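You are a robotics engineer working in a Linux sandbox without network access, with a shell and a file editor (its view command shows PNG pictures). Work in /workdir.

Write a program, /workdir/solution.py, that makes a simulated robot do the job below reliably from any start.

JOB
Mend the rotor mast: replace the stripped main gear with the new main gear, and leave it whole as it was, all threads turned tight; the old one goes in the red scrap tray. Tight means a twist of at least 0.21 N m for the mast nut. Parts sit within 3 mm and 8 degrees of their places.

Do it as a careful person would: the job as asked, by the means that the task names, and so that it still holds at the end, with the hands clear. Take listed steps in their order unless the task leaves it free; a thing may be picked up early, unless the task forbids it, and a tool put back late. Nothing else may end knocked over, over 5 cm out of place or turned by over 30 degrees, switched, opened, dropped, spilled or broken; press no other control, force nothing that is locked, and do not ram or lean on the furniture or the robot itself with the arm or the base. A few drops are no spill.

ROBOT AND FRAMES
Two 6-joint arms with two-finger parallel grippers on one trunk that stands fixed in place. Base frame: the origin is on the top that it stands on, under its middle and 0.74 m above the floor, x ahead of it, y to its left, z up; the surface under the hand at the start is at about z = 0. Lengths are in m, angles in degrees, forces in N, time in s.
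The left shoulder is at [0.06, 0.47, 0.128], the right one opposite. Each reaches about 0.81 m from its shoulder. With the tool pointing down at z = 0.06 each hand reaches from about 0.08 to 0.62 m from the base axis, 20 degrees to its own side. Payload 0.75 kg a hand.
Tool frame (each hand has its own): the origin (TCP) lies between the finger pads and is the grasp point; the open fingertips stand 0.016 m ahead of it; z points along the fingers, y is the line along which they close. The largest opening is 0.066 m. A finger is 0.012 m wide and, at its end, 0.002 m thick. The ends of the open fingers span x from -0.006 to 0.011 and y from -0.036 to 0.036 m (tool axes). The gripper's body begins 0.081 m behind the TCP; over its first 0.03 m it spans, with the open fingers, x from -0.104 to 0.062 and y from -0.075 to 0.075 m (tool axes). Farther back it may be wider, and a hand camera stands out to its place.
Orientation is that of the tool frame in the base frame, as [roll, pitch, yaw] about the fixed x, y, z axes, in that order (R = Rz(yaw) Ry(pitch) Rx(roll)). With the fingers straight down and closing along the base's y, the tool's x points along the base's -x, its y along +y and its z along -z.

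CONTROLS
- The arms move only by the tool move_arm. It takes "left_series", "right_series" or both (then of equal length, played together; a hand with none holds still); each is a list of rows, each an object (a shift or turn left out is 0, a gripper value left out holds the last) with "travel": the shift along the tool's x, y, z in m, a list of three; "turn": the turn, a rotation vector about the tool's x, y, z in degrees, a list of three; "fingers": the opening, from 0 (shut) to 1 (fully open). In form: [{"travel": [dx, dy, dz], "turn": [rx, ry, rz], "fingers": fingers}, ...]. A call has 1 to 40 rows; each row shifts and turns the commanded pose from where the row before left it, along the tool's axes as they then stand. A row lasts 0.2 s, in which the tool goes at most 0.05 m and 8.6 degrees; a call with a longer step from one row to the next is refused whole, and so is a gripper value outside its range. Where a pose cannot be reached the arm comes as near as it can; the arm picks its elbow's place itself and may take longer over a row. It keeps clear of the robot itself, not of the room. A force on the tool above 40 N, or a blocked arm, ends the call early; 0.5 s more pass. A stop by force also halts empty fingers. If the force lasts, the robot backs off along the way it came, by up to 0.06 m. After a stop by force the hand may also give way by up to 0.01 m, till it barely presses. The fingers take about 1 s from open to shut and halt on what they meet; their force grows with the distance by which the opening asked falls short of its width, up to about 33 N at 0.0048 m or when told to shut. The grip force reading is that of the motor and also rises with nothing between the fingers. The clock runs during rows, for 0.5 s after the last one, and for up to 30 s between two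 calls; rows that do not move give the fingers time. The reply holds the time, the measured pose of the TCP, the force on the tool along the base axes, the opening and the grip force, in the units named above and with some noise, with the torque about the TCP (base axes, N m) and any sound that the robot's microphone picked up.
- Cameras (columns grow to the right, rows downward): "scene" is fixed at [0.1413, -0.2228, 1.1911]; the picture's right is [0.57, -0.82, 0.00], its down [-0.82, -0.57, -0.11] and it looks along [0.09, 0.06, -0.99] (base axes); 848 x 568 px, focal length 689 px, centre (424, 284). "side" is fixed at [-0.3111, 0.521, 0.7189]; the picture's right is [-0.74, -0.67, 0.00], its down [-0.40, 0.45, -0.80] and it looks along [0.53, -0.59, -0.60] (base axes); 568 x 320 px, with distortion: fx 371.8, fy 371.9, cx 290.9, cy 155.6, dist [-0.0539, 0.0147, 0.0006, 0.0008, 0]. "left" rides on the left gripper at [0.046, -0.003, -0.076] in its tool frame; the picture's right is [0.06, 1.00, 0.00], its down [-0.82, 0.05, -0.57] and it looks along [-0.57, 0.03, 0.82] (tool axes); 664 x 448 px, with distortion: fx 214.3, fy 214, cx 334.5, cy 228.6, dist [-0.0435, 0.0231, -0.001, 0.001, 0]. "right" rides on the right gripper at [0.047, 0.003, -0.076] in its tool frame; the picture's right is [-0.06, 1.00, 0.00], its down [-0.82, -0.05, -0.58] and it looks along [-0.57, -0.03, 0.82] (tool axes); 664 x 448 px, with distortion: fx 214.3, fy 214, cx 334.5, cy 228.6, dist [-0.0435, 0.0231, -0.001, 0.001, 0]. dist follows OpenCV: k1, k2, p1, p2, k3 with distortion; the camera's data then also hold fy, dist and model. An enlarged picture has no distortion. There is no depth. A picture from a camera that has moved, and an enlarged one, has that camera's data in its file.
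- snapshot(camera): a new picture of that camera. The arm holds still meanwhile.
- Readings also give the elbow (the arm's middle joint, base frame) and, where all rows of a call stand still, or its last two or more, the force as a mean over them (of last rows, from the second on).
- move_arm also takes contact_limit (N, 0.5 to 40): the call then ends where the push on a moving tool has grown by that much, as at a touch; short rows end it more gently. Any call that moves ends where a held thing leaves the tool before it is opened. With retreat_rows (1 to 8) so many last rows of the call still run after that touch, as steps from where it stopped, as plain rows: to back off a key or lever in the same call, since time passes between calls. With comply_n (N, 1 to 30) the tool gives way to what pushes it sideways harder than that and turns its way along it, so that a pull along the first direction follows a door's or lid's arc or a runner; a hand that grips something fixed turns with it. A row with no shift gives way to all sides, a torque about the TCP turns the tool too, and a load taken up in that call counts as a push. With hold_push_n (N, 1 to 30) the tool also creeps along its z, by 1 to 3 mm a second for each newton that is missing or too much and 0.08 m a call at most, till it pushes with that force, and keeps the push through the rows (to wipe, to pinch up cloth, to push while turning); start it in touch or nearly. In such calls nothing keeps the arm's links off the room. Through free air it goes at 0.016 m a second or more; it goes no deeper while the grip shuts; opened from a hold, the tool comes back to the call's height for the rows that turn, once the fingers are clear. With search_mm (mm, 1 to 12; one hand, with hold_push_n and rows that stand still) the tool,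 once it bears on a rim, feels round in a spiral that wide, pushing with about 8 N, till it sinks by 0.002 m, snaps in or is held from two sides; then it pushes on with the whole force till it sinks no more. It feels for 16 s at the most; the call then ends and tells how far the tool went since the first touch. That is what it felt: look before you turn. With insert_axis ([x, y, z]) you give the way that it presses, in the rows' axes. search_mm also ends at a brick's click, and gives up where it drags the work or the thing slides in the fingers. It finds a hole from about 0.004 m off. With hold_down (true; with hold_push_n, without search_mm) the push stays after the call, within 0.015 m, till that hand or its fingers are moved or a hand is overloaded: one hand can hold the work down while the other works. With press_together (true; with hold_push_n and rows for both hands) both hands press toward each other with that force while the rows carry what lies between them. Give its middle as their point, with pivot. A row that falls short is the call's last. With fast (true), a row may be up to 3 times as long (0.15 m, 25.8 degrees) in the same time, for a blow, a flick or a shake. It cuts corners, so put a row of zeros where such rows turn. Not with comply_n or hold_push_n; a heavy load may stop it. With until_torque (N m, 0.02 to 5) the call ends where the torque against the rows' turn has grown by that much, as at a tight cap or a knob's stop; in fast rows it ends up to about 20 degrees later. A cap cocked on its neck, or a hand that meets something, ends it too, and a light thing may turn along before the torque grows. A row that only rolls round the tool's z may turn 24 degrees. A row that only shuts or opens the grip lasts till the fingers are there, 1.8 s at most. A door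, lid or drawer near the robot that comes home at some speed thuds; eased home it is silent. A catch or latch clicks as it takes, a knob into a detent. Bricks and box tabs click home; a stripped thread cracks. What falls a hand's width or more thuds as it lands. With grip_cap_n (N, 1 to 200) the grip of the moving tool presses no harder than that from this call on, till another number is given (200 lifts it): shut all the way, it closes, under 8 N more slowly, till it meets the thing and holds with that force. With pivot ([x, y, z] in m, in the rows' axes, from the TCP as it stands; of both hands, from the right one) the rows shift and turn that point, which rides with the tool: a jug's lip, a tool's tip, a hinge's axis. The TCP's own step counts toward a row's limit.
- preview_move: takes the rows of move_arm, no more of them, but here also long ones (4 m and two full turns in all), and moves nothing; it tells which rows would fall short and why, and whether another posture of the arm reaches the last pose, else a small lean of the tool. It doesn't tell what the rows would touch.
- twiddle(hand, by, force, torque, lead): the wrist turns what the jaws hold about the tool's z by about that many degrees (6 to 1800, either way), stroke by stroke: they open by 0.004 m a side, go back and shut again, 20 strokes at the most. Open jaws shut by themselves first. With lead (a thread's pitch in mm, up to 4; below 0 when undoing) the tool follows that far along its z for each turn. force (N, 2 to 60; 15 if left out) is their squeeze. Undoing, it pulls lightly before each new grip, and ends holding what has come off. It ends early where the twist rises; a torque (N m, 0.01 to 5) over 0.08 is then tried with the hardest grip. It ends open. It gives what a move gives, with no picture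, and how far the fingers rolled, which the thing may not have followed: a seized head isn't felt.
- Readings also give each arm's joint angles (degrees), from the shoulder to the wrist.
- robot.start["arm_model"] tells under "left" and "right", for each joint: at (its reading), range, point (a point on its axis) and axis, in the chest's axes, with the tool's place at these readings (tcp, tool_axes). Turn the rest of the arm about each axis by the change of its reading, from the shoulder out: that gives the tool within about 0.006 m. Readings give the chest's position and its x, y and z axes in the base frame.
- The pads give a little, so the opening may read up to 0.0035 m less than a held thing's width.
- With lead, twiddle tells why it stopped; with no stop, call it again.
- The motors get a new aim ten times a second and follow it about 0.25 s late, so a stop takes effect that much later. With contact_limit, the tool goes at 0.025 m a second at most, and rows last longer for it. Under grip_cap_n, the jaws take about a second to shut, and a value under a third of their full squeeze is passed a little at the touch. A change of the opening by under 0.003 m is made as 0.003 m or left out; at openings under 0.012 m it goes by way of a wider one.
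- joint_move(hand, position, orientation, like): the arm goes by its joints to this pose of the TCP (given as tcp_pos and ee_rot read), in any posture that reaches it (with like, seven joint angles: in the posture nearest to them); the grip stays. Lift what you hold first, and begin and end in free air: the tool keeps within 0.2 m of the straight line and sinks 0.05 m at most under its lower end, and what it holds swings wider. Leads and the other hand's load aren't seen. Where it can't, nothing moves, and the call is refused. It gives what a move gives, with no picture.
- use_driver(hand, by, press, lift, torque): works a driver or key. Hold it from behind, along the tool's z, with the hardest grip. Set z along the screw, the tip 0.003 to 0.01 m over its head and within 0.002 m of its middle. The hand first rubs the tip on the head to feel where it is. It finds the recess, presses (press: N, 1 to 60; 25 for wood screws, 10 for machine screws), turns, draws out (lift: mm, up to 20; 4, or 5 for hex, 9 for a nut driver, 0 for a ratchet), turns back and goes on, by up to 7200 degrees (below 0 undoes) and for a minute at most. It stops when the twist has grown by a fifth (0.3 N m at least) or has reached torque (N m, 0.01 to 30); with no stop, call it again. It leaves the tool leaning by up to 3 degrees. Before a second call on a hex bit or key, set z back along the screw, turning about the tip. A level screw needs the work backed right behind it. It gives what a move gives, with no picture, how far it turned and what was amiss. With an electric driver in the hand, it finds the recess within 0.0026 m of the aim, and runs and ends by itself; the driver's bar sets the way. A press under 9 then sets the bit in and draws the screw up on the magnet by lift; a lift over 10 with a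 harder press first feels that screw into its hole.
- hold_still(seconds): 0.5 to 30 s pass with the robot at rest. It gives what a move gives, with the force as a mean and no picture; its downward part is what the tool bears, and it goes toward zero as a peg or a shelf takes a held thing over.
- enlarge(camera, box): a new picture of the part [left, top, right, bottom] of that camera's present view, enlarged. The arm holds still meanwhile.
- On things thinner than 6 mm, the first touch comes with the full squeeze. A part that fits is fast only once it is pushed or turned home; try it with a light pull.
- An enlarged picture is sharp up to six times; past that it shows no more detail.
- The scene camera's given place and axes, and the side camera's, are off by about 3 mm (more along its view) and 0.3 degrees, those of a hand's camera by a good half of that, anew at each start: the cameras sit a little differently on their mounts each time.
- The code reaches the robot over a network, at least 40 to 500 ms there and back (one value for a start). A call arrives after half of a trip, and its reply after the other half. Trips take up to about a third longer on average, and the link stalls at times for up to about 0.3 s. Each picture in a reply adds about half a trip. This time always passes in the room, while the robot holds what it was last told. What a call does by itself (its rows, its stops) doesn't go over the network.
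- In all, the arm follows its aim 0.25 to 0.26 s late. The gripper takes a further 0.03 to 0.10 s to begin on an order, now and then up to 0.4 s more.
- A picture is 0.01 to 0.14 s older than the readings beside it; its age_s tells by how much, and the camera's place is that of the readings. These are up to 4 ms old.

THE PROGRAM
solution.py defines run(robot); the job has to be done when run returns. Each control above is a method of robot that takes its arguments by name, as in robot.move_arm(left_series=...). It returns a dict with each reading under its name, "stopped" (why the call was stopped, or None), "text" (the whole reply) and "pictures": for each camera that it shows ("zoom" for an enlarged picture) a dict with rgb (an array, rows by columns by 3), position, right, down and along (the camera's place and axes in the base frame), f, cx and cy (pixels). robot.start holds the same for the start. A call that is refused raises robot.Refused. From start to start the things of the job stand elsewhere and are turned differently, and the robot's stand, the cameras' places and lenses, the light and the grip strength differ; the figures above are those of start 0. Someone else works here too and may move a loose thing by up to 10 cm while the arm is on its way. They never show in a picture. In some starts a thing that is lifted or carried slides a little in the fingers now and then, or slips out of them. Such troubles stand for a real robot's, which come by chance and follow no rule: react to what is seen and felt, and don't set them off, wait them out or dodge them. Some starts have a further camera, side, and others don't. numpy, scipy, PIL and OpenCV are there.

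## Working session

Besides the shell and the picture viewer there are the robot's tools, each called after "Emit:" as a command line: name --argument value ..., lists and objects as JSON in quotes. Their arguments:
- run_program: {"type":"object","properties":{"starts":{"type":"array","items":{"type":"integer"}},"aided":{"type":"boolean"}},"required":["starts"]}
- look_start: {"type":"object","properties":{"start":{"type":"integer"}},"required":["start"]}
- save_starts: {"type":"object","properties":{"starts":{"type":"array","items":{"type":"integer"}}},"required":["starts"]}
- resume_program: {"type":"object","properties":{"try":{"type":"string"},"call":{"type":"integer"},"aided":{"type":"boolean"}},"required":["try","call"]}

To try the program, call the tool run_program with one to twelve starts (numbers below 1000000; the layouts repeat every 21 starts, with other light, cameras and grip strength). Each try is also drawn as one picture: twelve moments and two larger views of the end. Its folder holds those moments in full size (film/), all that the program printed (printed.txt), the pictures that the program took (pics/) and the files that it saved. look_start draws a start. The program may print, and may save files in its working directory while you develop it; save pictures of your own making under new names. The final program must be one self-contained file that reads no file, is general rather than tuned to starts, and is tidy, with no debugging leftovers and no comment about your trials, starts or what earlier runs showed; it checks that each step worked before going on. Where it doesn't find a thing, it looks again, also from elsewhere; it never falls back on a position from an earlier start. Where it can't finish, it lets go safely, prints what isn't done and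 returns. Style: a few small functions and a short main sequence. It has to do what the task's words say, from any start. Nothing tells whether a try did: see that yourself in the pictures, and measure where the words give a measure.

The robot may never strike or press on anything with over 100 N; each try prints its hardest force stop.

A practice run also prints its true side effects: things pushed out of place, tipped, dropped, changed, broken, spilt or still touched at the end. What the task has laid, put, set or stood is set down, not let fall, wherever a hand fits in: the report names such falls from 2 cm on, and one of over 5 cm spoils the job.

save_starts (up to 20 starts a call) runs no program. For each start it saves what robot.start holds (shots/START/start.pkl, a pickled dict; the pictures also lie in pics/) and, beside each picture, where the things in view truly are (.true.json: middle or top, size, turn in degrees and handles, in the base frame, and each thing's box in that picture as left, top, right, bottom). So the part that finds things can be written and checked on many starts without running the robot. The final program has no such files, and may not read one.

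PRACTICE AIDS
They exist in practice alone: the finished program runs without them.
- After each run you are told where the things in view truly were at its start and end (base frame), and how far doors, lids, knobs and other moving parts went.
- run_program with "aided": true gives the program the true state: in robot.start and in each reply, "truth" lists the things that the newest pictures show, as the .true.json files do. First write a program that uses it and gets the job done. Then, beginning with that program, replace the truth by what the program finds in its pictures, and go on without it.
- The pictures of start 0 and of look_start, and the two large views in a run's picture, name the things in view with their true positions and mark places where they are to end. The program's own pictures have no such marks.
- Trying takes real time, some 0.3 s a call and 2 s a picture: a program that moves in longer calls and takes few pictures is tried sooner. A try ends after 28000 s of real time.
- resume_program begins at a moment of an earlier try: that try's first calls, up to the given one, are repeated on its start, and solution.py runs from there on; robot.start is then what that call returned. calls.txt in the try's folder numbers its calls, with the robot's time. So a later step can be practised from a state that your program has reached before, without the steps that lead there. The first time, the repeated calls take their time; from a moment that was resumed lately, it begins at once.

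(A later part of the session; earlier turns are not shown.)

Emit:
run_program --starts '[300,301,302,303,304,305,306,307,308,309,310,311]' --aided false

```text
start 300: the program ran to its end; ended at 865 s after 520 calls; force stops 0; side effects: none; picture: runs/038_start300/film.png
truly, at the start (base frame, m): main gear middle [0.25, 0.235, 0.024], turned 139.0 degrees; swashplate middle [0.266, -0.08, 0.12], turned -90.0 degrees; rotor head middle [0.27, -0.08, 0.152], turned -90.0 degrees; mast nut middle [0.27, -0.08, 0.174], turned -90.0 degrees; stripped main gear middle [0.27, -0.08, 0.06], turned -90.0 degrees; red scrap tray inside top [0.285, -0.33, 0.014], turned -90.0 degrees; mast stand middle [0.27, -0.08, 0.093], turned -90.0 degrees; rotor project board middle [0.325, -0.08, 0.01], turned -90.0 degrees; scrap tray middle [0.285, -0.33, 0.023], turned -90.0 degrees; blue tool box lid middle [0.623, 0.355, 0.27], turned to -0.0 degrees (shut 0.0, open 100.0); blue tool box middle [0.63, 0.352, 0.115], turned 65.0 degrees; rotor leaflet middle [0.591, -0.408, 0.133], turned -95.0 degrees
truly, at the end (base frame, m): main gear middle [0.271, -0.08, 0.06], turned 90.0 degrees; bearing block middle [0.271, -0.08, 0.088], turned -102.0 degrees; swashplate middle [0.266, -0.079, 0.12], turned -90.0 degrees; rotor head middle [0.27, -0.08, 0.152], turned -91.0 degrees; mast nut middle [0.27, -0.08, 0.174], turned -81.0 degrees; stripped main gear middle [0.288, -0.324, 0.028], turned -91.0 degrees; red scrap tray inside top [0.285, -0.33, 0.014], turned -90.0 degrees; scrap tray middle [0.285, -0.33, 0.023], turned -90.0 degrees; blue tool box lid middle [0.623, 0.355, 0.27], turned to -0.0 degrees (shut 0.0, open 100.0); rotor leaflet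 middle [0.591, -0.408, 0.133], turned -95.0 degrees; blue tool box middle [0.63, 0.352, 0.115], turned 65.0 degrees
truly, parts that move: blue tool box lid turns from 0 (shut) to 100 (open) degrees: -0 at the start, -0 to -0 on the way, -0 at the end
the rotor head is not between the fingers
the mast nut is not where it was

start 301: the program ran to its end; ended at 878 s after 470 calls; force stops 0; side effects: none; picture: runs/038_start301/film.png
truly, at the start (base frame, m): main gear middle [0.188, 0.172, 0.023], turned 89.0 degrees; bearing block middle [0.27, -0.08, 0.088], turned -90.0 degrees; swashplate middle [0.266, -0.08, 0.12], turned -90.0 degrees; rotor head middle [0.27, -0.08, 0.152], turned -90.0 degrees; mast nut middle [0.27, -0.08, 0.174], turned -90.0 degrees; stripped main gear middle [0.27, -0.08, 0.06], turned -90.0 degrees; red scrap tray inside top [0.285, -0.33, 0.014], turned -90.0 degrees; blue tool box lid middle [0.623, 0.355, 0.27], turned to -0.0 degrees (shut 0.0, open 100.0); scrap tray middle [0.285, -0.33, 0.023], turned -90.0 degrees; blue tool box middle [0.631, 0.352, 0.115], turned 65.0 degrees; mast stand middle [0.27, -0.08, 0.093], turned -90.0 degrees; rotor project board middle [0.325, -0.08, 0.01], turned -90.0 degrees; rotor leaflet middle [0.597, -0.406, 0.133], turned -92.0 degrees
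truly, at the end (base frame, m): main gear middle [0.27, -0.08, 0.06], turned 90.0 degrees; bearing block middle [0.271, -0.08, 0.088], turned -90.0 degrees; swashplate middle [0.267, -0.079, 0.12], turned -89.0 degrees; rotor head middle [0.271, -0.08, 0.152], turned -90.0 degrees; mast nut middle [0.27, -0.08, 0.174], turned -99.0 degrees; stripped main gear middle [0.287, -0.324, 0.028], turned -91.0 degrees; red scrap tray inside top [0.285, -0.33, 0.014], turned -90.0 degrees; scrap tray middle [0.285, -0.33, 0.023], turned -90.0 degrees; blue tool box lid middle [0.623, 0.355, 0.27], turned to -0.0 degrees (shut 0.0, open 100.0); rotor leaflet middle [0.597, -0.406, 0.133], turned -92.0 degrees; blue tool box middle [0.631, 0.352, 0.115], turned 65.0 degrees
truly, parts that move: blue tool box lid turns from 0 (shut) to 100 (open) degrees: -0 at the start, -0 to -0 on the way, -0 at the end

start 302: the program ran to its end; ended at 811 s after 473 calls; force stops 0; side effects: none; picture: runs/038_start302/film.png
truly, at the start (base frame, m): main gear middle [0.295, 0.183, 0.024], turned -123.0 degrees; swashplate middle [0.266, -0.08, 0.12], turned -90.0 degrees; rotor head middle [0.27, -0.08, 0.152], turned -90.0 degrees; mast nut middle [0.27, -0.08, 0.174], turned -90.0 degrees; stripped main gear middle [0.27, -0.08, 0.06], turned -90.0 degrees; red scrap tray inside top [0.285, -0.33, 0.014], turned -90.0 degrees; blue tool box lid middle [0.623, 0.355, 0.27], turned to -0.0 degrees (shut 0.0, open 100.0); scrap tray middle [0.285, -0.33, 0.023], turned -90.0 degrees; mast stand middle [0.27, -0.08, 0.093], turned -90.0 degrees; blue tool box middle [0.63, 0.352, 0.115], turned 65.0 degrees; rotor project board middle [0.325, -0.08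, 0.01], turned -90.0 degrees; rotor leaflet middle [0.593, -0.403, 0.133], turned -96.0 degrees
truly, at the end (base frame, m): main gear middle [0.27, -0.08, 0.06], turned -89.0 degrees; bearing block middle [0.271, -0.079, 0.088], turned -90.0 degrees; swashplate middle [0.266, -0.079, 0.12], turned -89.0 degrees; rotor head middle [0.27, -0.079, 0.152], turned -89.0 degrees; mast nut middle [0.27, -0.08, 0.174], turned -91.0 degrees; stripped main gear middle [0.287, -0.322, 0.028], turned -90.0 degrees; red scrap tray inside top [0.285, -0.33, 0.014], turned -90.0 degrees; scrap tray middle [0.285, -0.33, 0.023], turned -90.0 degrees; blue tool box lid middle [0.623, 0.355, 0.27], turned to -0.0 degrees (shut 0.0, open 100.0); rotor leaflet middle [0.593, -0.403, 0.133], turned -96.0 degrees; blue tool box middle [0.63, 0.352, 0.115], turned 65.0 degrees
truly, parts that move: blue tool box lid turns from 0 (shut) to 100 (open) degrees: -0 at the start, -0 to -0 on the way, -0 at the end

start 303: the program ran to its end; ended at 778 s after 475 calls; force stops 0; side effects: none; picture: runs/038_start303/film.png
truly, at the start (base frame, m): main gear middle [0.253, 0.191, 0.024], turned -146.0 degrees; swashplate middle [0.266, -0.08, 0.12], turned -90.0 degrees; rotor head middle [0.27, -0.08, 0.152], turned -90.0 degrees; mast nut middle [0.27, -0.08, 0.174], turned -90.0 degrees; stripped main gear middle [0.27, -0.08, 0.06], turned -90.0 degrees; red scrap tray inside top [0.285, -0.33, 0.014], turned -90.0 degrees; blue tool box lid middle [0.623, 0.355, 0.27], turned to -0.0 degrees (shut 0.0, open 100.0); mast stand middle [0.27, -0.08, 0.093], turned -90.0 degrees; scrap tray middle [0.285, -0.33, 0.023], turned -90.0 degrees; blue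 tool box middle [0.63, 0.352, 0.115], turned 65.0 degrees; rotor project board middle [0.325, -0.08, 0.01], turned -90.0 degrees; rotor leaflet middle [0.591, -0.388, 0.133], turned -86.0 degrees
truly, at the end (base frame, m): main gear middle [0.27, -0.08, 0.06], turned -89.0 degrees; bearing block middle [0.27, -0.08, 0.088], turned -90.0 degrees; swashplate middle [0.267, -0.08, 0.12], turned -89.0 degrees; rotor head middle [0.27, -0.081, 0.152], turned -90.0 degrees; mast nut middle [0.27, -0.08, 0.174], turned -95.0 degrees; stripped main gear middle [0.285, -0.324, 0.028], turned -90.0 degrees; red scrap tray inside top [0.285, -0.33, 0.014], turned -90.0 degrees; scrap tray middle [0.285, -0.33, 0.023], turned -90.0 degrees; blue tool box lid middle [0.623, 0.355, 0.27], turned to -0.0 degrees (shut 0.0, open 100.0); rotor leaflet middle [0.591, -0.388, 0.133], turned -86.0 degrees; blue tool box middle [0.63, 0.352, 0.115], turned 65.0 degrees; mast stand middle [0.27, -0.08, 0.093], turned -90.0 degrees
truly, parts that move: blue tool box lid turns from 0 (shut) to 100 (open) degrees: -0 at the start, -0 to -0 on the way, -0 at the end

start 304: the program ran to its end; ended at 844 s after 473 calls; force stops 0; side effects: none; picture: runs/038_start304/film.png
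truly, at the start (base frame, m): main gear middle [0.337, 0.191, 0.024], turned 11.0 degrees; bearing block middle [0.27, -0.08, 0.088], turned -90.0 degrees; swashplate middle [0.266, -0.08, 0.12], turned -90.0 degrees; rotor head middle [0.27, -0.08, 0.152], turned -90.0 degrees; mast nut middle [0.27, -0.08, 0.174], turned -90.0 degrees; stripped main gear middle [0.27, -0.08, 0.06], turned -90.0 degrees; red scrap tray inside top [0.285, -0.33, 0.014], turned -90.0 degrees; scrap tray middle [0.285, -0.33, 0.023], turned -90.0 degrees; mast stand middle [0.27, -0.08, 0.093], turned -90.0 degrees; blue tool box lid middle [0.623, 0.355, 0.27], turned to -0.0 degrees (shut 0.0, open 100.0); rotor project board middle [0.325, -0.08, 0.01], turned -90.0 degrees; blue tool box middle [0.63, 0.352, 0.115], turned 65.0 degrees
truly, at the end (base frame, m): main gear middle [0.27, -0.08, 0.06], turned 91.0 degrees; bearing block middle [0.271, -0.08, 0.088], turned -90.0 degrees; swashplate middle [0.267, -0.08, 0.12], turned -91.0 degrees; rotor head middle [0.27, -0.081, 0.152], turned -90.0 degrees; mast nut middle [0.27, -0.08, 0.174], turned -95.0 degrees; stripped main gear middle [0.286, -0.326, 0.028], turned -90.0 degrees; red scrap tray inside top [0.285, -0.33, 0.014], turned -90.0 degrees; scrap tray middle [0.285, -0.33, 0.023], turned -90.0 degrees; blue tool box lid middle [0.623, 0.355, 0.27], turned to -0.0 degrees (shut 0.0, open 100.0); rotor leaflet middle [0.614, -0.392, 0.133], turned -89.0 degrees; blue tool box middle [0.63, 0.352, 0.115], turned 65.0 degrees; mast stand middle [0.27, -0.08, 0.093], turned -90.0 degrees
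truly, parts that move: blue tool box lid turns from 0 (shut) to 100 (open) degrees: -0 at the start, -0 to -0 on the way, -0 at the end

start 305: the program ran to its end; ended at 1054 s after 558 calls; force stops 0; side effects: none; picture: runs/038_start305/film.png
truly, at the start (base frame, m): main gear middle [0.188, 0.206, 0.023], turned -154.0 degrees; bearing block middle [0.27, -0.08, 0.088], turned -90.0 degrees; swashplate middle [0.266, -0.08, 0.12], turned -90.0 degrees; rotor head middle [0.27, -0.08, 0.152], turned -90.0 degrees; mast nut middle [0.27, -0.08, 0.174], turned -90.0 degrees; stripped main gear middle [0.27, -0.08, 0.06], turned -90.0 degrees; red scrap tray inside top [0.285, -0.33, 0.014], turned -90.0 degrees; mast stand middle [0.27, -0.08, 0.093], turned -90.0 degrees; scrap tray middle [0.285, -0.33, 0.023], turned -90.0 degrees; rotor project board middle [0.325, -0.08, 0.01], turned -90.0 degrees; blue tool box lid middle [0.623, 0.355, 0.27], turned to -0.0 degrees (shut 0.0, open 100.0); blue tool box middle [0.631, 0.352, 0.115], turned 65.0 degrees; rotor leaflet middle [0.594, -0.408, 0.133], turned -84.0 degrees
truly, at the end (base frame, m): main gear middle [0.27, -0.08, 0.06], turned -90.0 degrees; bearing block middle [0.271, -0.08, 0.088], turned -103.0 degrees; swashplate middle [0.267, -0.08, 0.12], turned -90.0 degrees; rotor head middle [0.271, -0.08, 0.152], turned -91.0 degrees; mast nut middle [0.27, -0.08, 0.174], turned -89.0 degrees; stripped main gear middle [0.288, -0.329, 0.028], turned -92.0 degrees; red scrap tray inside top [0.285, -0.33, 0.014], turned -90.0 degrees; scrap tray middle [0.285, -0.33, 0.023], turned -90.0 degrees; blue tool box lid middle [0.623, 0.355, 0.27], turned to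 -0.0 degrees (shut 0.0, open 100.0); rotor leaflet middle [0.594, -0.408, 0.133], turned -84.0 degrees; blue tool box middle [0.631, 0.352, 0.115], turned 65.0 degrees; mast stand middle [0.27, -0.08, 0.093], turned -90.0 degrees
truly, parts that move: blue tool box lid turns from 0 (shut) to 100 (open) degrees: -0 at the start, -0 to -0 on the way, -0 at the end
the bearing block is not between the fingers
the new gear is not between the fingers
the swashplate is not between the fingers

start 306: the program ran to its end; ended at 772 s after 470 calls; force stops 0; side effects: none; picture: runs/038_start306/film.png
truly, at the start (base frame, m): main gear middle [0.231, 0.144, 0.024], turned -115.0 degrees; bearing block middle [0.27, -0.08, 0.088], turned -90.0 degrees; swashplate middle [0.266, -0.08, 0.12], turned -90.0 degrees; rotor head middle [0.27, -0.08, 0.152], turned -90.0 degrees; mast nut middle [0.27, -0.08, 0.174], turned -90.0 degrees; stripped main gear middle [0.27, -0.08, 0.06], turned -90.0 degrees; red scrap tray inside top [0.285, -0.33, 0.014], turned -90.0 degrees; blue tool box lid middle [0.623, 0.355, 0.27], turned to -0.0 degrees (shut 0.0, open 100.0); scrap tray middle [0.285, -0.33, 0.023], turned -90.0 degrees; mast stand middle [0.27, -0.08, 0.093], turned -90.0 degrees; blue tool box middle [0.631, 0.352, 0.115], turned 65.0 degrees; rotor project board middle [0.325, -0.08, 0.01], turned -90.0 degrees; rotor leaflet middle [0.609, -0.366, 0.133], turned -89.0 degrees
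truly, at the end (base frame, m): main gear middle [0.27, -0.081, 0.06], turned -90.0 degrees; bearing block middle [0.27, -0.08, 0.088], turned -90.0 degrees; swashplate middle [0.266, -0.08, 0.12], turned -89.0 degrees; rotor head middle [0.27, -0.08, 0.152], turned -90.0 degrees; mast nut middle [0.27, -0.08, 0.174], turned -94.0 degrees; stripped main gear middle [0.287, -0.324, 0.028], turned -90.0 degrees; red scrap tray inside top [0.285, -0.33, 0.014], turned -90.0 degrees; scrap tray middle [0.285, -0.33, 0.023], turned -90.0 degrees; blue tool box lid middle [0.623, 0.355, 0.27], turned to -0.0 degrees (shut 0.0, open 100.0); rotor leaflet middle [0.609, -0.366, 0.133], turned -89.0 degrees; blue tool box middle [0.631, 0.352, 0.115], turned 65.0 degrees
truly, parts that move: blue tool box lid turns from 0 (shut) to 100 (open) degrees: -0 at the start, -0 to -0 on the way, -0 at the end

start 307: the program ran to its end; ended at 984 s after 527 calls; force stops 0; side effects: none; picture: runs/038_start307/film.png
truly, at the start (base frame, m): main gear middle [0.287, 0.22, 0.024], turned 71.0 degrees; bearing block middle [0.27, -0.08, 0.088], turned -90.0 degrees; swashplate middle [0.266, -0.08, 0.12], turned -90.0 degrees; rotor head middle [0.27, -0.08, 0.152], turned -90.0 degrees; mast nut middle [0.27, -0.08, 0.174], turned -90.0 degrees; stripped main gear middle [0.27, -0.08, 0.06], turned -90.0 degrees; red scrap tray inside top [0.285, -0.33, 0.014], turned -90.0 degrees; mast stand middle [0.27, -0.08, 0.093], turned -90.0 degrees; scrap tray middle [0.285, -0.33, 0.023], turned -90.0 degrees; blue tool box lid middle [0.623, 0.355, 0.27], turned to -0.0 degrees (shut 0.0, open 100.0); rotor project board middle [0.325, -0.08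, 0.01], turned -90.0 degrees; blue tool box middle [0.63, 0.352, 0.115], turned 65.0 degrees; rotor leaflet middle [0.58, -0.409, 0.133], turned -88.0 degrees
truly, at the end (base frame, m): main gear middle [0.27, -0.08, 0.06], turned 90.0 degrees; bearing block middle [0.27, -0.08, 0.088], turned -90.0 degrees; swashplate middle [0.266, -0.08, 0.12], turned -89.0 degrees; rotor head middle [0.27, -0.08, 0.152], turned -91.0 degrees; mast nut middle [0.27, -0.08, 0.174], turned -88.0 degrees; stripped main gear middle [0.287, -0.325, 0.028], turned -90.0 degrees; red scrap tray inside top [0.285, -0.33, 0.014], turned -90.0 degrees; scrap tray middle [0.285, -0.33, 0.023], turned -90.0 degrees; rotor leaflet middle [0.58, -0.409, 0.133], turned -88.0 degrees; blue tool box lid middle [0.623, 0.355, 0.27], turned to -0.0 degrees (shut 0.0, open 100.0); blue tool box middle [0.63, 0.352, 0.115], turned 65.0 degrees; mast stand middle [0.27, -0.08, 0.093], turned -90.0 degrees
truly, parts that move: blue tool box lid turns from 0 (shut) to 100 (open) degrees: -0 at the start, -0 to -0 on the way, -0 at the end
the new gear is not where it was

start 308: the program ran to its end; ended at 805 s after 477 calls; force stops 0; side effects: none; picture: runs/038_start308/film.png
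truly, at the start (base frame, m): main gear middle [0.228, 0.168, 0.024], turned 48.0 degrees; bearing block middle [0.27, -0.08, 0.088], turned -90.0 degrees; swashplate middle [0.266, -0.08, 0.12], turned -90.0 degrees; rotor head middle [0.27, -0.08, 0.152], turned -90.0 degrees; mast nut middle [0.27, -0.08, 0.174], turned -90.0 degrees; stripped main gear middle [0.27, -0.08, 0.06], turned -90.0 degrees; red scrap tray inside top [0.285, -0.33, 0.014], turned -90.0 degrees; blue tool box lid middle [0.623, 0.355, 0.27], turned to -0.0 degrees (shut 0.0, open 100.0); scrap tray middle [0.285, -0.33, 0.023], turned -90.0 degrees; blue tool box middle [0.631, 0.352, 0.115], turned 65.0 degrees; mast stand middle [0.27, -0.08, 0.093], turned -90.0 degrees; rotor project board middle [0.325, -0.08, 0.01], turned -90.0 degrees; blue tool box latch middle [0.749, 0.392, 0.237], turned to -0.0 degrees (shut 0.0, open 80.0); rotor leaflet middle [0.606, -0.386, 0.133], turned -91.0 degrees
truly, at the end (base frame, m): main gear middle [0.27, -0.081, 0.06], turned 90.0 degrees; bearing block middle [0.27, -0.08, 0.088], turned -92.0 degrees; swashplate middle [0.266, -0.081, 0.12], turned -89.0 degrees; rotor head middle [0.27, -0.081, 0.152], turned -90.0 degrees; mast nut middle [0.27, -0.08, 0.174], turned -131.0 degrees; stripped main gear middle [0.288, -0.328, 0.028], turned -90.0 degrees; red scrap tray inside top [0.285, -0.33, 0.014], turned -90.0 degrees; scrap tray middle [0.285, -0.33, 0.023], turned -90.0 degrees; blue tool box lid middle [0.623, 0.355, 0.27], turned to -0.0 degrees (shut 0.0, open 100.0); rotor leaflet middle [0.606, -0.386, 0.133], turned -91.0 degrees; blue tool box middle [0.631, 0.352, 0.115], turned 65.0 degrees; mast stand middle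 [0.27, -0.08, 0.093], turned -90.0 degrees
truly, parts that move: blue tool box lid turns from 0 (shut) to 100 (open) degrees: -0 at the start, -0 to -0 on the way, -0 at the end; blue tool box latch turns from 0 (shut) to 80 (open) degrees: -0 at the start, -0 to -0 on the way, -0 at the end

start 309: the program ran to its end; ended at 1031 s after 521 calls; force stops 0; side effects: none; picture: runs/038_start309/film.png
truly, at the start (base frame, m): main gear middle [0.321, 0.178, 0.024], turned 168.0 degrees; swashplate middle [0.266, -0.03, 0.12], turned -90.0 degrees; rotor head middle [0.27, -0.03, 0.152], turned -90.0 degrees; mast nut middle [0.27, -0.03, 0.174], turned -90.0 degrees; stripped main gear middle [0.27, -0.03, 0.06], turned -90.0 degrees; red scrap tray inside top [0.285, -0.28, 0.014], turned -90.0 degrees; mast stand middle [0.27, -0.03, 0.093], turned -90.0 degrees; scrap tray middle [0.285, -0.28, 0.023], turned -90.0 degrees; rotor project board middle [0.325, -0.03, 0.01], turned -90.0 degrees; rotor leaflet middle [0.567, -0.39, 0.133], turned -90.0 degrees
truly, at the end (base frame, m): main gear middle [0.271, -0.031, 0.06], turned 91.0 degrees; bearing block middle [0.27, -0.031, 0.088], turned -93.0 degrees; swashplate middle [0.266, -0.031, 0.12], turned -90.0 degrees; rotor head middle [0.27, -0.031, 0.152], turned -90.0 degrees; mast nut middle [0.27, -0.031, 0.174], turned -102.0 degrees; stripped main gear middle [0.289, -0.278, 0.028], turned -91.0 degrees; red scrap tray inside top [0.285, -0.28, 0.014], turned -90.0 degrees; scrap tray middle [0.285, -0.28, 0.023], turned -90.0 degrees; rotor leaflet middle [0.567, -0.39, 0.133], turned -90.0 degrees; blue tool box lid middle [0.623, 0.405, 0.27], turned to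 -0.0 degrees (shut 0.0, open 100.0); blue tool box middle [0.63, 0.402, 0.115], turned 65.0 degrees
truly, parts that move: blue tool box lid turns from 0 (shut) to 100 (open) degrees: -0 at the start, -0 to -0 on the way, -0 at the end
the swashplate is not between the fingers
the new gear is not where it was

start 310: the program ran to its end; ended at 924 s after 607 calls; force stops 0; side effects: none; picture: runs/038_start310/film.png
truly, at the start (base frame, m): main gear middle [0.3, 0.149, 0.024], turned -25.0 degrees; bearing block middle [0.27, -0.08, 0.088], turned -90.0 degrees; swashplate middle [0.266, -0.08, 0.12], turned -90.0 degrees; rotor head middle [0.27, -0.08, 0.152], turned -90.0 degrees; mast nut middle [0.27, -0.08, 0.174], turned -90.0 degrees; stripped main gear middle [0.27, -0.08, 0.06], turned -90.0 degrees; red scrap tray inside top [0.285, -0.33, 0.014], turned -90.0 degrees; mast stand middle [0.27, -0.08, 0.093], turned -90.0 degrees; scrap tray middle [0.285, -0.33, 0.023], turned -90.0 degrees; rotor project board middle [0.325, -0.08, 0.01], turned -90.0 degrees; rotor leaflet middle [0.588, -0.402, 0.133], turned -87.0 degrees
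truly, at the end (base frame, m): main gear middle [0.27, -0.081, 0.06], turned -90.0 degrees; bearing block middle [0.27, -0.08, 0.088], turned -90.0 degrees; swashplate middle [0.266, -0.08, 0.12], turned -90.0 degrees; rotor head middle [0.27, -0.08, 0.152], turned -117.0 degrees; mast nut middle [0.27, -0.081, 0.174], turned -178.0 degrees; stripped main gear middle [0.287, -0.329, 0.028], turned -90.0 degrees; red scrap tray inside top [0.285, -0.33, 0.014], turned -90.0 degrees; mast stand middle [0.27, -0.081, 0.093], turned -90.0 degrees; rotor project board middle [0.325, -0.08, 0.01], turned -90.0 degrees; scrap tray middle [0.285, -0.33, 0.023], turned -90.0 degrees; blue tool box lid middle [0.623, 0.355, 0.27], turned to -0.0 degrees (shut 0.0, open 100.0); blue tool box middle [0.63, 0.352, 0.115], turned 65.0 degrees
truly, parts that move: blue tool box lid turns from 0 (shut) to 100 (open) degrees: -0 at the start, -0 to -0 on the way, -0 at the end
the rotor head does not sit right
the rotor head does not sit right
the rotor head does not sit right
the rotor head does not sit right
the rotor head does not sit right
the rotor head does not sit right
not done: tighten the nut

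start 311: the program ran to its end; ended at 828 s after 491 calls; force stops 0; side effects: none; picture: runs/038_start311/film.png
truly, at the start (base frame, m): main gear middle [0.208, 0.071, 0.024], turned -70.0 degrees; bearing block middle [0.27, -0.08, 0.088], turned -90.0 degrees; swashplate middle [0.266, -0.08, 0.12], turned -90.0 degrees; rotor head middle [0.27, -0.08, 0.152], turned -90.0 degrees; mast nut middle [0.27, -0.08, 0.174], turned -90.0 degrees; stripped main gear middle [0.27, -0.08, 0.06], turned -90.0 degrees; red scrap tray inside top [0.285, -0.33, 0.014], turned -90.0 degrees; blue tool box lid middle [0.623, 0.355, 0.27], turned to -0.0 degrees (shut 0.0, open 100.0); scrap tray middle [0.285, -0.33, 0.023], turned -90.0 degrees; mast stand middle [0.27, -0.08, 0.093], turned -90.0 degrees; blue tool box middle [0.63, 0.352, 0.115], turned 65.0 degrees; rotor project board middle [0.325, -0.08, 0.01], turned -90.0 degrees; rotor leaflet middle [0.594, -0.39, 0.133], turned -95.0 degrees
truly, at the end (base frame, m): main gear middle [0.271, -0.081, 0.06], turned -90.0 degrees; bearing block middle [0.27, -0.081, 0.088], turned -90.0 degrees; swashplate middle [0.266, -0.081, 0.12], turned -90.0 degrees; rotor head middle [0.271, -0.081, 0.152], turned -90.0 degrees; mast nut middle [0.27, -0.08, 0.174], turned -76.0 degrees; stripped main gear middle [0.288, -0.327, 0.028], turned -90.0 degrees; red scrap tray inside top [0.285, -0.33, 0.014], turned -90.0 degrees; scrap tray middle [0.285, -0.33, 0.023], turned -90.0 degrees; blue tool box lid middle [0.623, 0.355, 0.27], turned to -0.0 degrees (shut 0.0, open 100.0); rotor leaflet middle [0.594, -0.39, 0.133], turned -95.0 degrees; blue tool box middle [0.63, 0.352, 0.115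], turned 65.0 degrees; mast stand middle [0.27, -0.08, 0.093], turned -90.0 degrees
truly, parts that move: blue tool box lid turns from 0 (shut) to 100 (open) degrees: -0 at the start, -0 to -0 on the way, -0 at the end
the mast nut is not between the fingers
```

```bash
cd /workdir; ls; ls runs | tail -30; ls runs/038_start310; cat runs/038_start310/printed.txt
```

```text
dev
pics
runs
shots
solution.py
start0
032_start208
032_start209
033_start201
033_start204
033_start208
034_start201
034_start202
034_start208
035_start105
035_start110
035_start207
036_start10
036_start108
036_start110
036_start201
036_start207
036_start8
037_start201
038_start300
038_start301
038_start302
038_start303
038_start304
038_start305
038_start306
038_start307
038_start308
038_start309
038_start310
038_start311
calls.txt
film
film.png
pics
printed.txt
solution.py
the rotor head does not sit right
the rotor head does not sit right
the rotor head does not sit right
the rotor head does not sit right
the rotor head does not sit right
the rotor head does not sit right
not done: tighten the nut
```

```bash
cd /workdir/dev; wc -l p*.py hooks.py; cat p4.py
```

```text
  310 p1.py
   97 p2.py
  240 p3.py
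  481 p4.py
   11 plot.py
  118 hooks.py
 1257 total


# ---------------------------------------------------------------- the bench

BOARD_TOP = 0.010
TRAY_FLOOR = 0.014
MAST_TOP = 0.175
WORK_AREA = (-0.19, -0.45), (0.235, 0.45)  # loose things lie between these corners, even when shifted
CLEAR = 0.225  # a tool at this height passes over the mast with any part
TURNS = 0, 15, -15, 30, -30, 45, -45, 60, -60, 90, -90
ROOM = 0.008  # the gap that the hand and its load keep from other things


def over_board(points):
    return (abs(points[..., :2] - [0.055, 0]) < [0.13, 0.36]).all()


class Thing:
    """period: the turn after which it looks the same; seat: the height of its place on the mast;
    pad: how high on it the fingers take it; width: what the grip then reads;
    aside: the x, y and yaw at which it waits on the board."""

    def __init__(self, name, shape, period, seat=None, pad=0.0, width=0.0, aside=(0, 0, 0)):
        self.name, self.shape, self.period, self.seat, self.pad, self.width = name, shape, period, seat, pad, width
        self.aside = pose(*aside[:2], BOARD_TOP, aside[2])
        outlines = [carry(solid.frame, solid.outline(np.zeros(3))) for solid in shape.solids] or shape.marks
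        columns = [np.vstack([outline[:, 0], outline[:, 0] * [1, 1, 0] - [0, 0, 0.01]]) for outline in outlines]
        self.hulls, self.points = [ConvexHull(column).equations for column in columns], np.vstack(columns)
        self.radius = norm(self.points[:, :2], axis=1).max()
        self.place = None  # while it is held, or not yet found

    def distance(self, points):
        """About how far the points are from the thing, or from what lies beneath it."""
        points = carry(inv(self.place), points)
        points[:, 2] = np.maximum(points[:, 2], 0)
        return min((points @ hull[:, :3].T + hull[:, 3]).max(1).min() for hull in self.hulls)

    def on_mast(self):
        return self.seat is not None and self.place is not None and norm(self.place[:2, 3]) < 0.01

    def seated(self):
        return (self.on_mast() and abs(self.place[2, 3] - self.seat) < 0.004
                and (not self.period or abs(wrap(yaw_of(self.place), self.period)) < 4))

    def settle(self, frame):
        """Expect the thing straight below that pose."""
        x, y, z = frame[:3, 3]
        if np.hypot(x, y) < 0.01:
            self.place = pose(z=min(z, self.seat + 0.007 * (self.shape is NUT)), yaw=yaw_of(frame))
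        else:
            self.place = pose(x, y, BOARD_TOP * over_board(frame[:3, 3]), yaw_of(frame))

    def grasp(self, heading, tilt=0.0):
        """The tool's pose that has the part between the pads."""
        pads = tool_pose(0, 0, max(self.pad, 0.009 + abs(tilt) * 0.00014), heading - yaw_of(self.place), tilt)
        return self.place @ pads @ pose(0 if self.shape is NUT else -0.003, 0, -0.010)


class Bench:
    """The two hands, and what is known of the things on the board."""

    def __init__(self, robot):
        self.robot, self.left, self.right = robot, Hand(robot, 'left'), Hand(robot, 'right')
        self.nut = Thing('mast nut', NUT, 0, 0.167, 0.0095, 0.0304, (0.135, -0.2, 0))
        self.head = Thing('rotor head', HEAD, 180, 0.138, 0.010, 0.0313, (0.13, -0.07, 0))
        self.swashplate = Thing('swashplate', SWASHPLATE, 120, 0.102, 0.0298, 0.0182, (0.04, -0.125, -90))
        self.block = Thing('bearing block', BLOCK, 0, 0.074, 0.018, 0.029, (-0.04, -0.125, -90))
        self.old_gear = Thing('stripped gear', OLD_GEAR, 180, 0.046, 0.021, 0.0313, (0.13, 0.07, 0))
        self.new_gear = Thing('new gear', NEW_GEAR, 180, 0.046, 0.021, 0.0313, (0.07, 0.2, 0))
        self.tray = Thing('scrap tray', TRAY, 90)
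        self.stand = Thing('stand', Shape([Box(-0.0605, 0.0605, -0.0705, 0.0705, 0, 0.024)]) + STAND, 180)
        stack = [self.old_gear, self.block, self.swashplate, self.head, self.nut]
        self.things = stack + [self.new_gear, self.tray, self.stand]
        self.stand.place = pose()
        for part in stack:
            part.place = pose(z=part.seat)

    def landmarks(self, without=None):
        return sum((part.shape.at(pose(z=part.place[2, 3], yaw=yaw_of(part.place)))
                    for part in self.things if part.on_mast() and part is not without), BOARD + STAND)

    def room(self, points, without=None):
        """How far the points keep from all things, up to what is enough."""
        return min([ROOM] + [thing.distance(points) for thing in self.things
                             if thing.place is not None and thing is not without])


# ---------------------------------------------------------------- getting about

def rest(hand):
    """Take the hand up and aside, out of the way of the other hand and of the scene camera."""
    hand.lift(CLEAR)
    side = 1 if hand.side == 'left' else -1
    hand.move(inv(hand.board) @ tool_pose(0.28, side * 0.45, 0.28, 0), 0.02)


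def travel(hand, goal):
    """Go to the goal from above, and over the mast where the way leads past it."""
    start = hand.tool()
    way = np.linspace(start[:2, 3], goal[:2, 3], 20)
    if norm(way[-1] - way[0]) > 0.03 or np.degrees(norm(gap(start, goal)[3:])) > 20:
        height = max(goal[2, 3], CLEAR if norm(way, axis=1).min() < 0.19 else start[2, 3])
        hand.lift(height)
        rise = min(height, hand.ceiling(goal)) - goal[2, 3]
        if rise > 0.01:
            hand.move(pose(z=rise) @ goal, 0.01)
    hand.move(goal, 0.004)


def hover(hand, place, heading):
    """Go to where the hand's camera overlooks a place, leaning the hand if that is far off."""
    for tilt in (0, 16, 32):
        goal = tool_pose(*place[:2, 3], CLEAR if norm(place[:2, 3]) < 0.1 else 0.14, heading, tilt)
        if hand.ceiling(goal) > goal[2, 3]:
            break
    travel(hand, goal)


# ---------------------------------------------------------------- finding things

def spot(views, camera, thing, around, radius, turned=True, screens=()):
    """Seek a thing, perhaps turned, within radius of around and note its place; tells whether it was seen.
    The wider the search, the clearer the match has to be; the gears have faint edges at best."""
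    yaws = np.arange(-thing.period / 2, thing.period / 2, 4) if thing.period and turned else [0]
    turn, lean = 3 if thing.period else 0.01, 4 if thing.radius > 0.05 else 1
    area = np.clip(around[:2, 3] + [[-radius], [radius]], *WORK_AREA)
    rough = search(views[0], camera, thing.shape, around, area, max(0.001, radius / 130), yaws)
    doubt = spread(0.002, [lean, lean, turn])
    if norm(around[:2, 3]) < 0.01 and radius < 0.01:
        rough, doubt = pose(z=around[2, 3], yaw=yaw_of(rough)), spread([0.001, 0.001, 0.004], [0.3, 0.3, turn])
    change, _, support = fit(views, thing.shape, lambda change: inv(camera) @ shifted(rough, change),
                             doubt, screens, starts=16)
    place = shifted(rough, change)
    least = 0.4 if radius < 0.02 else 0.45 if thing.shape in (OLD_GEAR, NEW_GEAR) else 0.55
    if support < least or views[0].colour(thing.shape, inv(camera) @ place) < 0.4:
        return False
    thing.place = place
    return True


def sight(bench, hand, thing, afresh=False):
    """Measure a thing's place, after getting the hand's bearings from the same picture.
    Sought afresh, it may have been shifted and turned."""
    views, landmarks = [hand.snapshot()], bench.landmarks(thing)
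    hand.locate(views, landmarks)
    camera, radius = hand.camera(), 0.006 if thing.on_mast() else 0.12 if afresh else 0.01
    if radius < 0.02:
        views.append(hand.enlarge(views[0], inv(camera) @ thing.place, thing.radius))
    around = pose(*thing.place[:3, 3], yaw_of(thing.place))
    return spot(views, camera, thing, around, radius, afresh, [(landmarks, inv(camera))] + hand.screens())


def overview(bench, thing, yaw=0):
    """Seek a loose thing, likeliest at that yaw, with the scene camera; tells whether it was seen."""
    picture = bench.robot.snapshot(camera='scene')['pictures']['scene']
    return spot([View(picture)], inv(bench.left.board) @ camera_of(picture), thing, pose(z=BOARD_TOP, yaw=yaw), 0.45)


def whereabouts(bench, hand, thing):
    """The places at which to look for a thing, the likeliest first."""
    yaw, side = 0, 1 if hand.side == 'left' else -1
    if thing.place is not None:
        yaw = yaw_of(thing.place)
        yield thing.place
    rest(hand)
    if overview(bench, thing, yaw):
        yield thing.place
    if thing.seat:
        yield pose(z=thing.seat, yaw=yaw)
    for y, x in product((0.13, 0.27, 0.0), (0.11, -0.05)):
        if norm([x, y]) > 0.1:
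            yield pose(x, side * y, BOARD_TOP, yaw)


def find(bench, hand, thing, heading):
    """Look for a thing till it is seen beneath the hand; seen from aside, it is looked at again."""
    def look():
        hover(hand, thing.place, heading)
        return sight(bench, hand, thing, afresh=True)

    last = thing.place
    for place in whereabouts(bench, hand, thing):
        thing.place = place
        if look() and (norm(gap(place, thing.place)[:2]) < 0.03 or look()):
            return
    thing.place = last
    raise Trouble(f'the {thing.name} was not found')


def find_board(bench):
    for name in ('scene', 'right', 'left'):
        picture = bench.robot.snapshot(camera=name)['pictures'][name]
        view, camera = View(picture), camera_of(picture)
        rough = search(view, camera, BOARD, pose(0.35), [(0, -0.35), (0.7, 0.35)], 0.005, range(-180, 180, 2))
        change, _, support = fit([view], BOARD, lambda change: inv(camera) @ shifted(rough, change),
                                 spread([0.006, 0.006, 1e-4], [0.01, 0.01, 1]))
        if support > 0.5:
            return shifted(rough, change)
    raise Trouble('the board was not found')


def get_bearings(bench, hand, outlooks):
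    """Learn how the hand's readings are off, from two good looks at the board."""
    looks = 0
    for least, outlook in product((0.68, 0.6), outlooks):
        travel(hand, tool_pose(*outlook))
        looks += hand.locate([hand.snapshot()], bench.landmarks(), least)
        if looks == 2:
            return
    raise Trouble(f'the {hand.side} camera does not make out the board')


# ---------------------------------------------------------------- handling parts

def pick(bench, hand, part, heading, tilts=(0,), turns=TURNS):
    """Take up a part that has just been found. Where room is short, the hand turns from its heading,
    opens less, or leans by another than the first tilt. Returns the tilt."""
    def merit(way):
        slack, tilt, turn = way
        room = bench.room(carry(part.grasp(heading + turn, tilt), hand_points(part.width + slack)), part)
        return room - 0.003 * (slack < SLACK) - 0.005 * (tilt != tilts[0])

    ways = list(product((SLACK, SLACK / 2), tilts, turns))
    slack, tilt, turn = ways[0] if part.on_mast() else max(ways, key=merit)
    hand.fingers(part.width + slack)
    travel(hand, pose(z=0.03) @ part.grasp(heading + turn, tilt))
    if not sight(bench, hand, part):
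        raise Trouble(f'the {part.name} is not where it was')
    grasp, height = part.grasp(heading + turn, tilt), CLEAR if part.on_mast() else 0.09
    hand.move(pose(z=0.012) @ grasp, 0.002, 0.01)
    hand.move(grasp, 0.0012, 0.005)
    hand.part, hand.hold, part.place = part, inv(grasp) @ part.place, None
    hand.fingers(0)
    hand.lift(height)
    return tilt


def free_place(bench, hand):
    """Where the held part is to wait, or the next place at which it and the opening hand have room."""
    part, steps = hand.part, np.arange(-0.2, 0.201, 0.01)
    points = np.vstack([part.points, carry(inv(hand.hold), hand_points(part.width + SLACK))])
    for shift in sorted(product(steps, steps), key=norm):
        place = pose(*shift) @ part.aside
        if (over_board(carry(place, part.points)) and hand.ceiling(place @ inv(hand.hold)) > 0.14
                and bench.room(carry(place, points)) > ROOM - 0.002):
            return place
    raise Trouble(f'there is no room for the {part.name}')


def bring(bench, hand, place):
    """Carry the part to the place, and see there how it is held; tells whether that was seen."""
    travel(hand, place @ inv(hand.hold))
    view = hand.snapshot()
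    hand.locate([view], bench.landmarks())
    return hand.check_hold(view)


def set_down(bench, hand, place):
    bring(bench, hand, pose(z=0.05) @ place)
    hand.move(pose(z=0.012) @ place @ inv(hand.hold), 0.003, 0.015)
    if hand.lower(place) > 0.008:
        raise Trouble(f'something is in the way of the {hand.part.name}')
    hand.release()
    hand.lift(0.1)


def thread_on(bench, hand, seat):
    """Slide the held part down the mast to its seat. Where it sticks, lift it off and aim anew."""
    top, taken = pose(z=MAST_TOP - seat[2, 3]) @ seat, hand.hold
    for _ in range(3):
        if bring(bench, hand, pose(z=0.025) @ top):
            if lean_of(inv(taken) @ hand.hold) > 6:
                raise Trouble(f'the {hand.part.name} has tipped between the fingers')
            hand.move(pose(z=0.006) @ top @ inv(hand.hold), 0.001, 0.01)
            if hand.lower(seat) < 0.004:
                return
            hand.lift(CLEAR)
    raise Trouble(f'the {hand.part.name} does not go down the mast')


def check_seat(bench, hand, part, afresh):
    if not (sight(bench, hand, part, afresh) and part.seated()):
        raise Trouble(f'the {part.name} does not sit right')


def grip_nut(bench, wrist):
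    """Measure the nut on the mast, and take it with the wrist wound to that angle."""
    hand, nut = bench.right, bench.nut
    hand.fingers(0.046)
    hand.roll(wrist - hand.wrist())
    if not sight(bench, hand, nut):
        raise Trouble('the nut is not on the mast')
    hand.move(tool_pose(*nut.place[:2, 3], nut.place[2, 3] + 0.0195, yaw_of(hand.tool()) + 180), 0.001)
    hand.fingers(0)


def leave_nut(hand):
    hand.fingers(0.046)
    hand.follow([hand.relaxed()])
    hand.lift(CLEAR)
    hand.roll(-hand.wrist())


def let_go(bench, hand):
    """Get clear of the work with an empty hand."""
    hand.doubt = hand.doubt + FIRST_DOUBT / 25
    hand.follow([hand.relaxed()])
    if not hand.part:
        hand.fingers(0.05)
    hand.lift(CLEAR if norm(hand.tool()[:2, 3]) < 0.1 else 0.1)
    if abs(hand.wrist()) > 120:
        hand.roll(-hand.wrist())
    if hand.part:
        set_down(bench, hand, free_place(bench, hand))


# ---------------------------------------------------------------- the job

GEAR_TILT = 32  # leaning so far, the palm passes the mast while the fingers hold a gear at its foot
TIGHT = 0.33  # N m over the twist of the running nut


def survey(bench):
    for hand in (bench.left, bench.right):
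        rest(hand)
        hand.calibrate()
    bench.left.board = bench.right.board = find_board(bench)
    for thing in (bench.new_gear, bench.tray):
        overview(bench, thing)
    get_bearings(bench, bench.right, [(0.05, -0.1, 0.25, 90), (0, -0.02, 0.24, 90), (-0.03, -0.05, 0.25, 45)])
    if bench.tray.place is None:
        find(bench, bench.right, bench.tray, 60)


def unscrew(bench):
    hand, nut, heights = bench.right, bench.nut, []
    hover(hand, nut.place, 90)
    while len(heights) < 7 or heights[-2] < nut.seat + 0.0053:
        if len(heights) > 12:
            raise Trouble('the nut does not come loose')
        grip_nut(bench, 165)
        heights.append(nut.place[2, 3])
        hand.roll(-330)
    leave_nut(hand)


def take(bench, part):
    """Find one of the parts that sit above the gear, and take it with the right hand."""
    find(bench, bench.right, part, 60)
    turns = TURNS[:3] if part is bench.head else TURNS
    if pick(bench, bench.right, part, 90 + np.clip(yaw_of(part.place), -90, 90), (0, 16, 32, -16), turns):
        raise Trouble(f'the {part.name} was hemmed in, and has to be taken anew with the hand upright')


def take_off(bench, part):
    take(bench, part)
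    set_down(bench, bench.right, free_place(bench, bench.right))


def scrap(bench):
    hand, gear, tray = bench.right, bench.old_gear, bench.tray
    find(bench, hand, tray, 62)
    find(bench, hand, gear, 62)
    pick(bench, hand, gear, 62, [GEAR_TILT * gear.on_mast()])
    set_down(bench, hand, pose(*tray.place[:2, 3], TRAY_FLOOR, yaw_of(hand.tool() @ hand.hold)))
    gear.place[2, 3] = TRAY_FLOOR
    for thing in (tray, gear):
        find(bench, hand, thing, 62)
    if abs((inv(tray.place) @ gear.place)[:2, 3]).max() > 0.02 or lean_of(gear.place) > 6:
        raise Trouble('the stripped gear does not lie in the tray')
    rest(hand)


def fit_gear(bench):
    hand, gear = bench.left, bench.new_gear
    get_bearings(bench, hand, [(0.05, 0.3, 0.22, -90), (0, 0.12, 0.22, -70), (0, 0.2, 0.23, -45)])
    find(bench, hand, gear, -69)
    if not gear.on_mast():
        gear.place = gear.place @ pose(yaw=wrap(yaw_of(gear.place), 180) - yaw_of(gear.place))
        pick(bench, hand, gear, -60 + yaw_of(gear.place) / 2)
        set_down(bench, hand, free_place(bench, hand))
        for z in (0.22, 0.14):
            travel(hand, tool_pose(0, 0, z, -69, GEAR_TILT))
            hand.locate([hand.snapshot()], bench.landmarks())
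        find(bench, hand, gear, -69)
    if not gear.seated():
        pick(bench, hand, gear, -69 + wrap(yaw_of(gear.place), 180), [GEAR_TILT], [0])
        thread_on(bench, hand, pose(z=gear.seat))
        hand.release()
        hand.lift(hand.tool()[2, 3] + 0.03)
        check_seat(bench, hand, gear, afresh=False)
    rest(hand)


def refit(bench, part):
    hand = bench.right
    take(bench, part)
    thread_on(bench, hand, pose(z=part.seat))
    hand.release()
    hand.lift(CLEAR)
    check_seat(bench, hand, part, afresh=True)


def start_nut(bench):
    hand = bench.right
    take(bench, bench.nut)
    travel(hand, tool_pose(0, 0, CLEAR, 90))
    hand.roll(-165 - hand.wrist())
    thread_on(bench, hand, pose(z=MAST_TOP - 0.001, yaw=yaw_of(hand.tool() @ hand.hold)))
    hand.roll(330, 12, until_torque=0.15)
    hand.release()


def wring(hand, twist):
    """Turn the held nut on in small steps; tells whether it bore that twist."""
    for _ in range(int(min(80, 165 - hand.wrist()) / 4)):
        hand.roll(4)
        if hand.twist > twist:
            return True
    return False


def tighten(bench):
    hand, nut, running = bench.right, bench.nut, []
    for _ in range(14):
        grip_nut(bench, -165)
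        hand.glide(pose(z=-0.002) @ hand.tool(), free=False)
        if hand.roll(330, 12, until_torque=0.1):
            running.append(hand.twist)
        elif wring(hand, np.median(running or 0.05) + TIGHT):
            break
    else:
        raise Trouble('the nut does not come tight')
    leave_nut(hand)
    for part in (nut, bench.head):
        check_seat(bench, hand, part, afresh=True)
    rest(hand)


STEPS = [
    ('find the work', survey),
    ('unscrew the nut', unscrew),
    ('take off the nut', lambda bench: take_off(bench, bench.nut)),
    ('take off the head', lambda bench: take_off(bench, bench.head)),
    ('take off the swashplate', lambda bench: take_off(bench, bench.swashplate)),
    ('take off the block', lambda bench: take_off(bench, bench.block)),
    ('scrap the old gear', scrap),
    ('fit the new gear', fit_gear),
    ('refit the block', lambda bench: refit(bench, bench.block)),
    ('refit the swashplate', lambda bench: refit(bench, bench.swashplate)),
    ('refit the head', lambda bench: refit(bench, bench.head)),
    ('start the nut', start_nut),
    ('tighten the nut', tighten),
]


def succeeds(bench, action, *arguments):
    try:
        action(bench, *arguments)
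    except (Trouble, bench.robot.Refused) as trouble:
        print(trouble)
        return False
    return True


def persist(bench, step):
    """Try a step a few times, getting clear of the work after each failure; tells whether it was done."""
    for _ in range(6):
        if succeeds(bench, step):
            return True
        for hand in (bench.left, bench.right):
            any(succeeds(bench, let_go, hand) for _ in range(3))
    return False


def run(robot):
    bench = Bench(robot)
    for index, (_, step) in enumerate(STEPS):
        if not persist(bench, step):
            print('not done:', ', '.join(name for name, _ in STEPS[index:]))
            break
```

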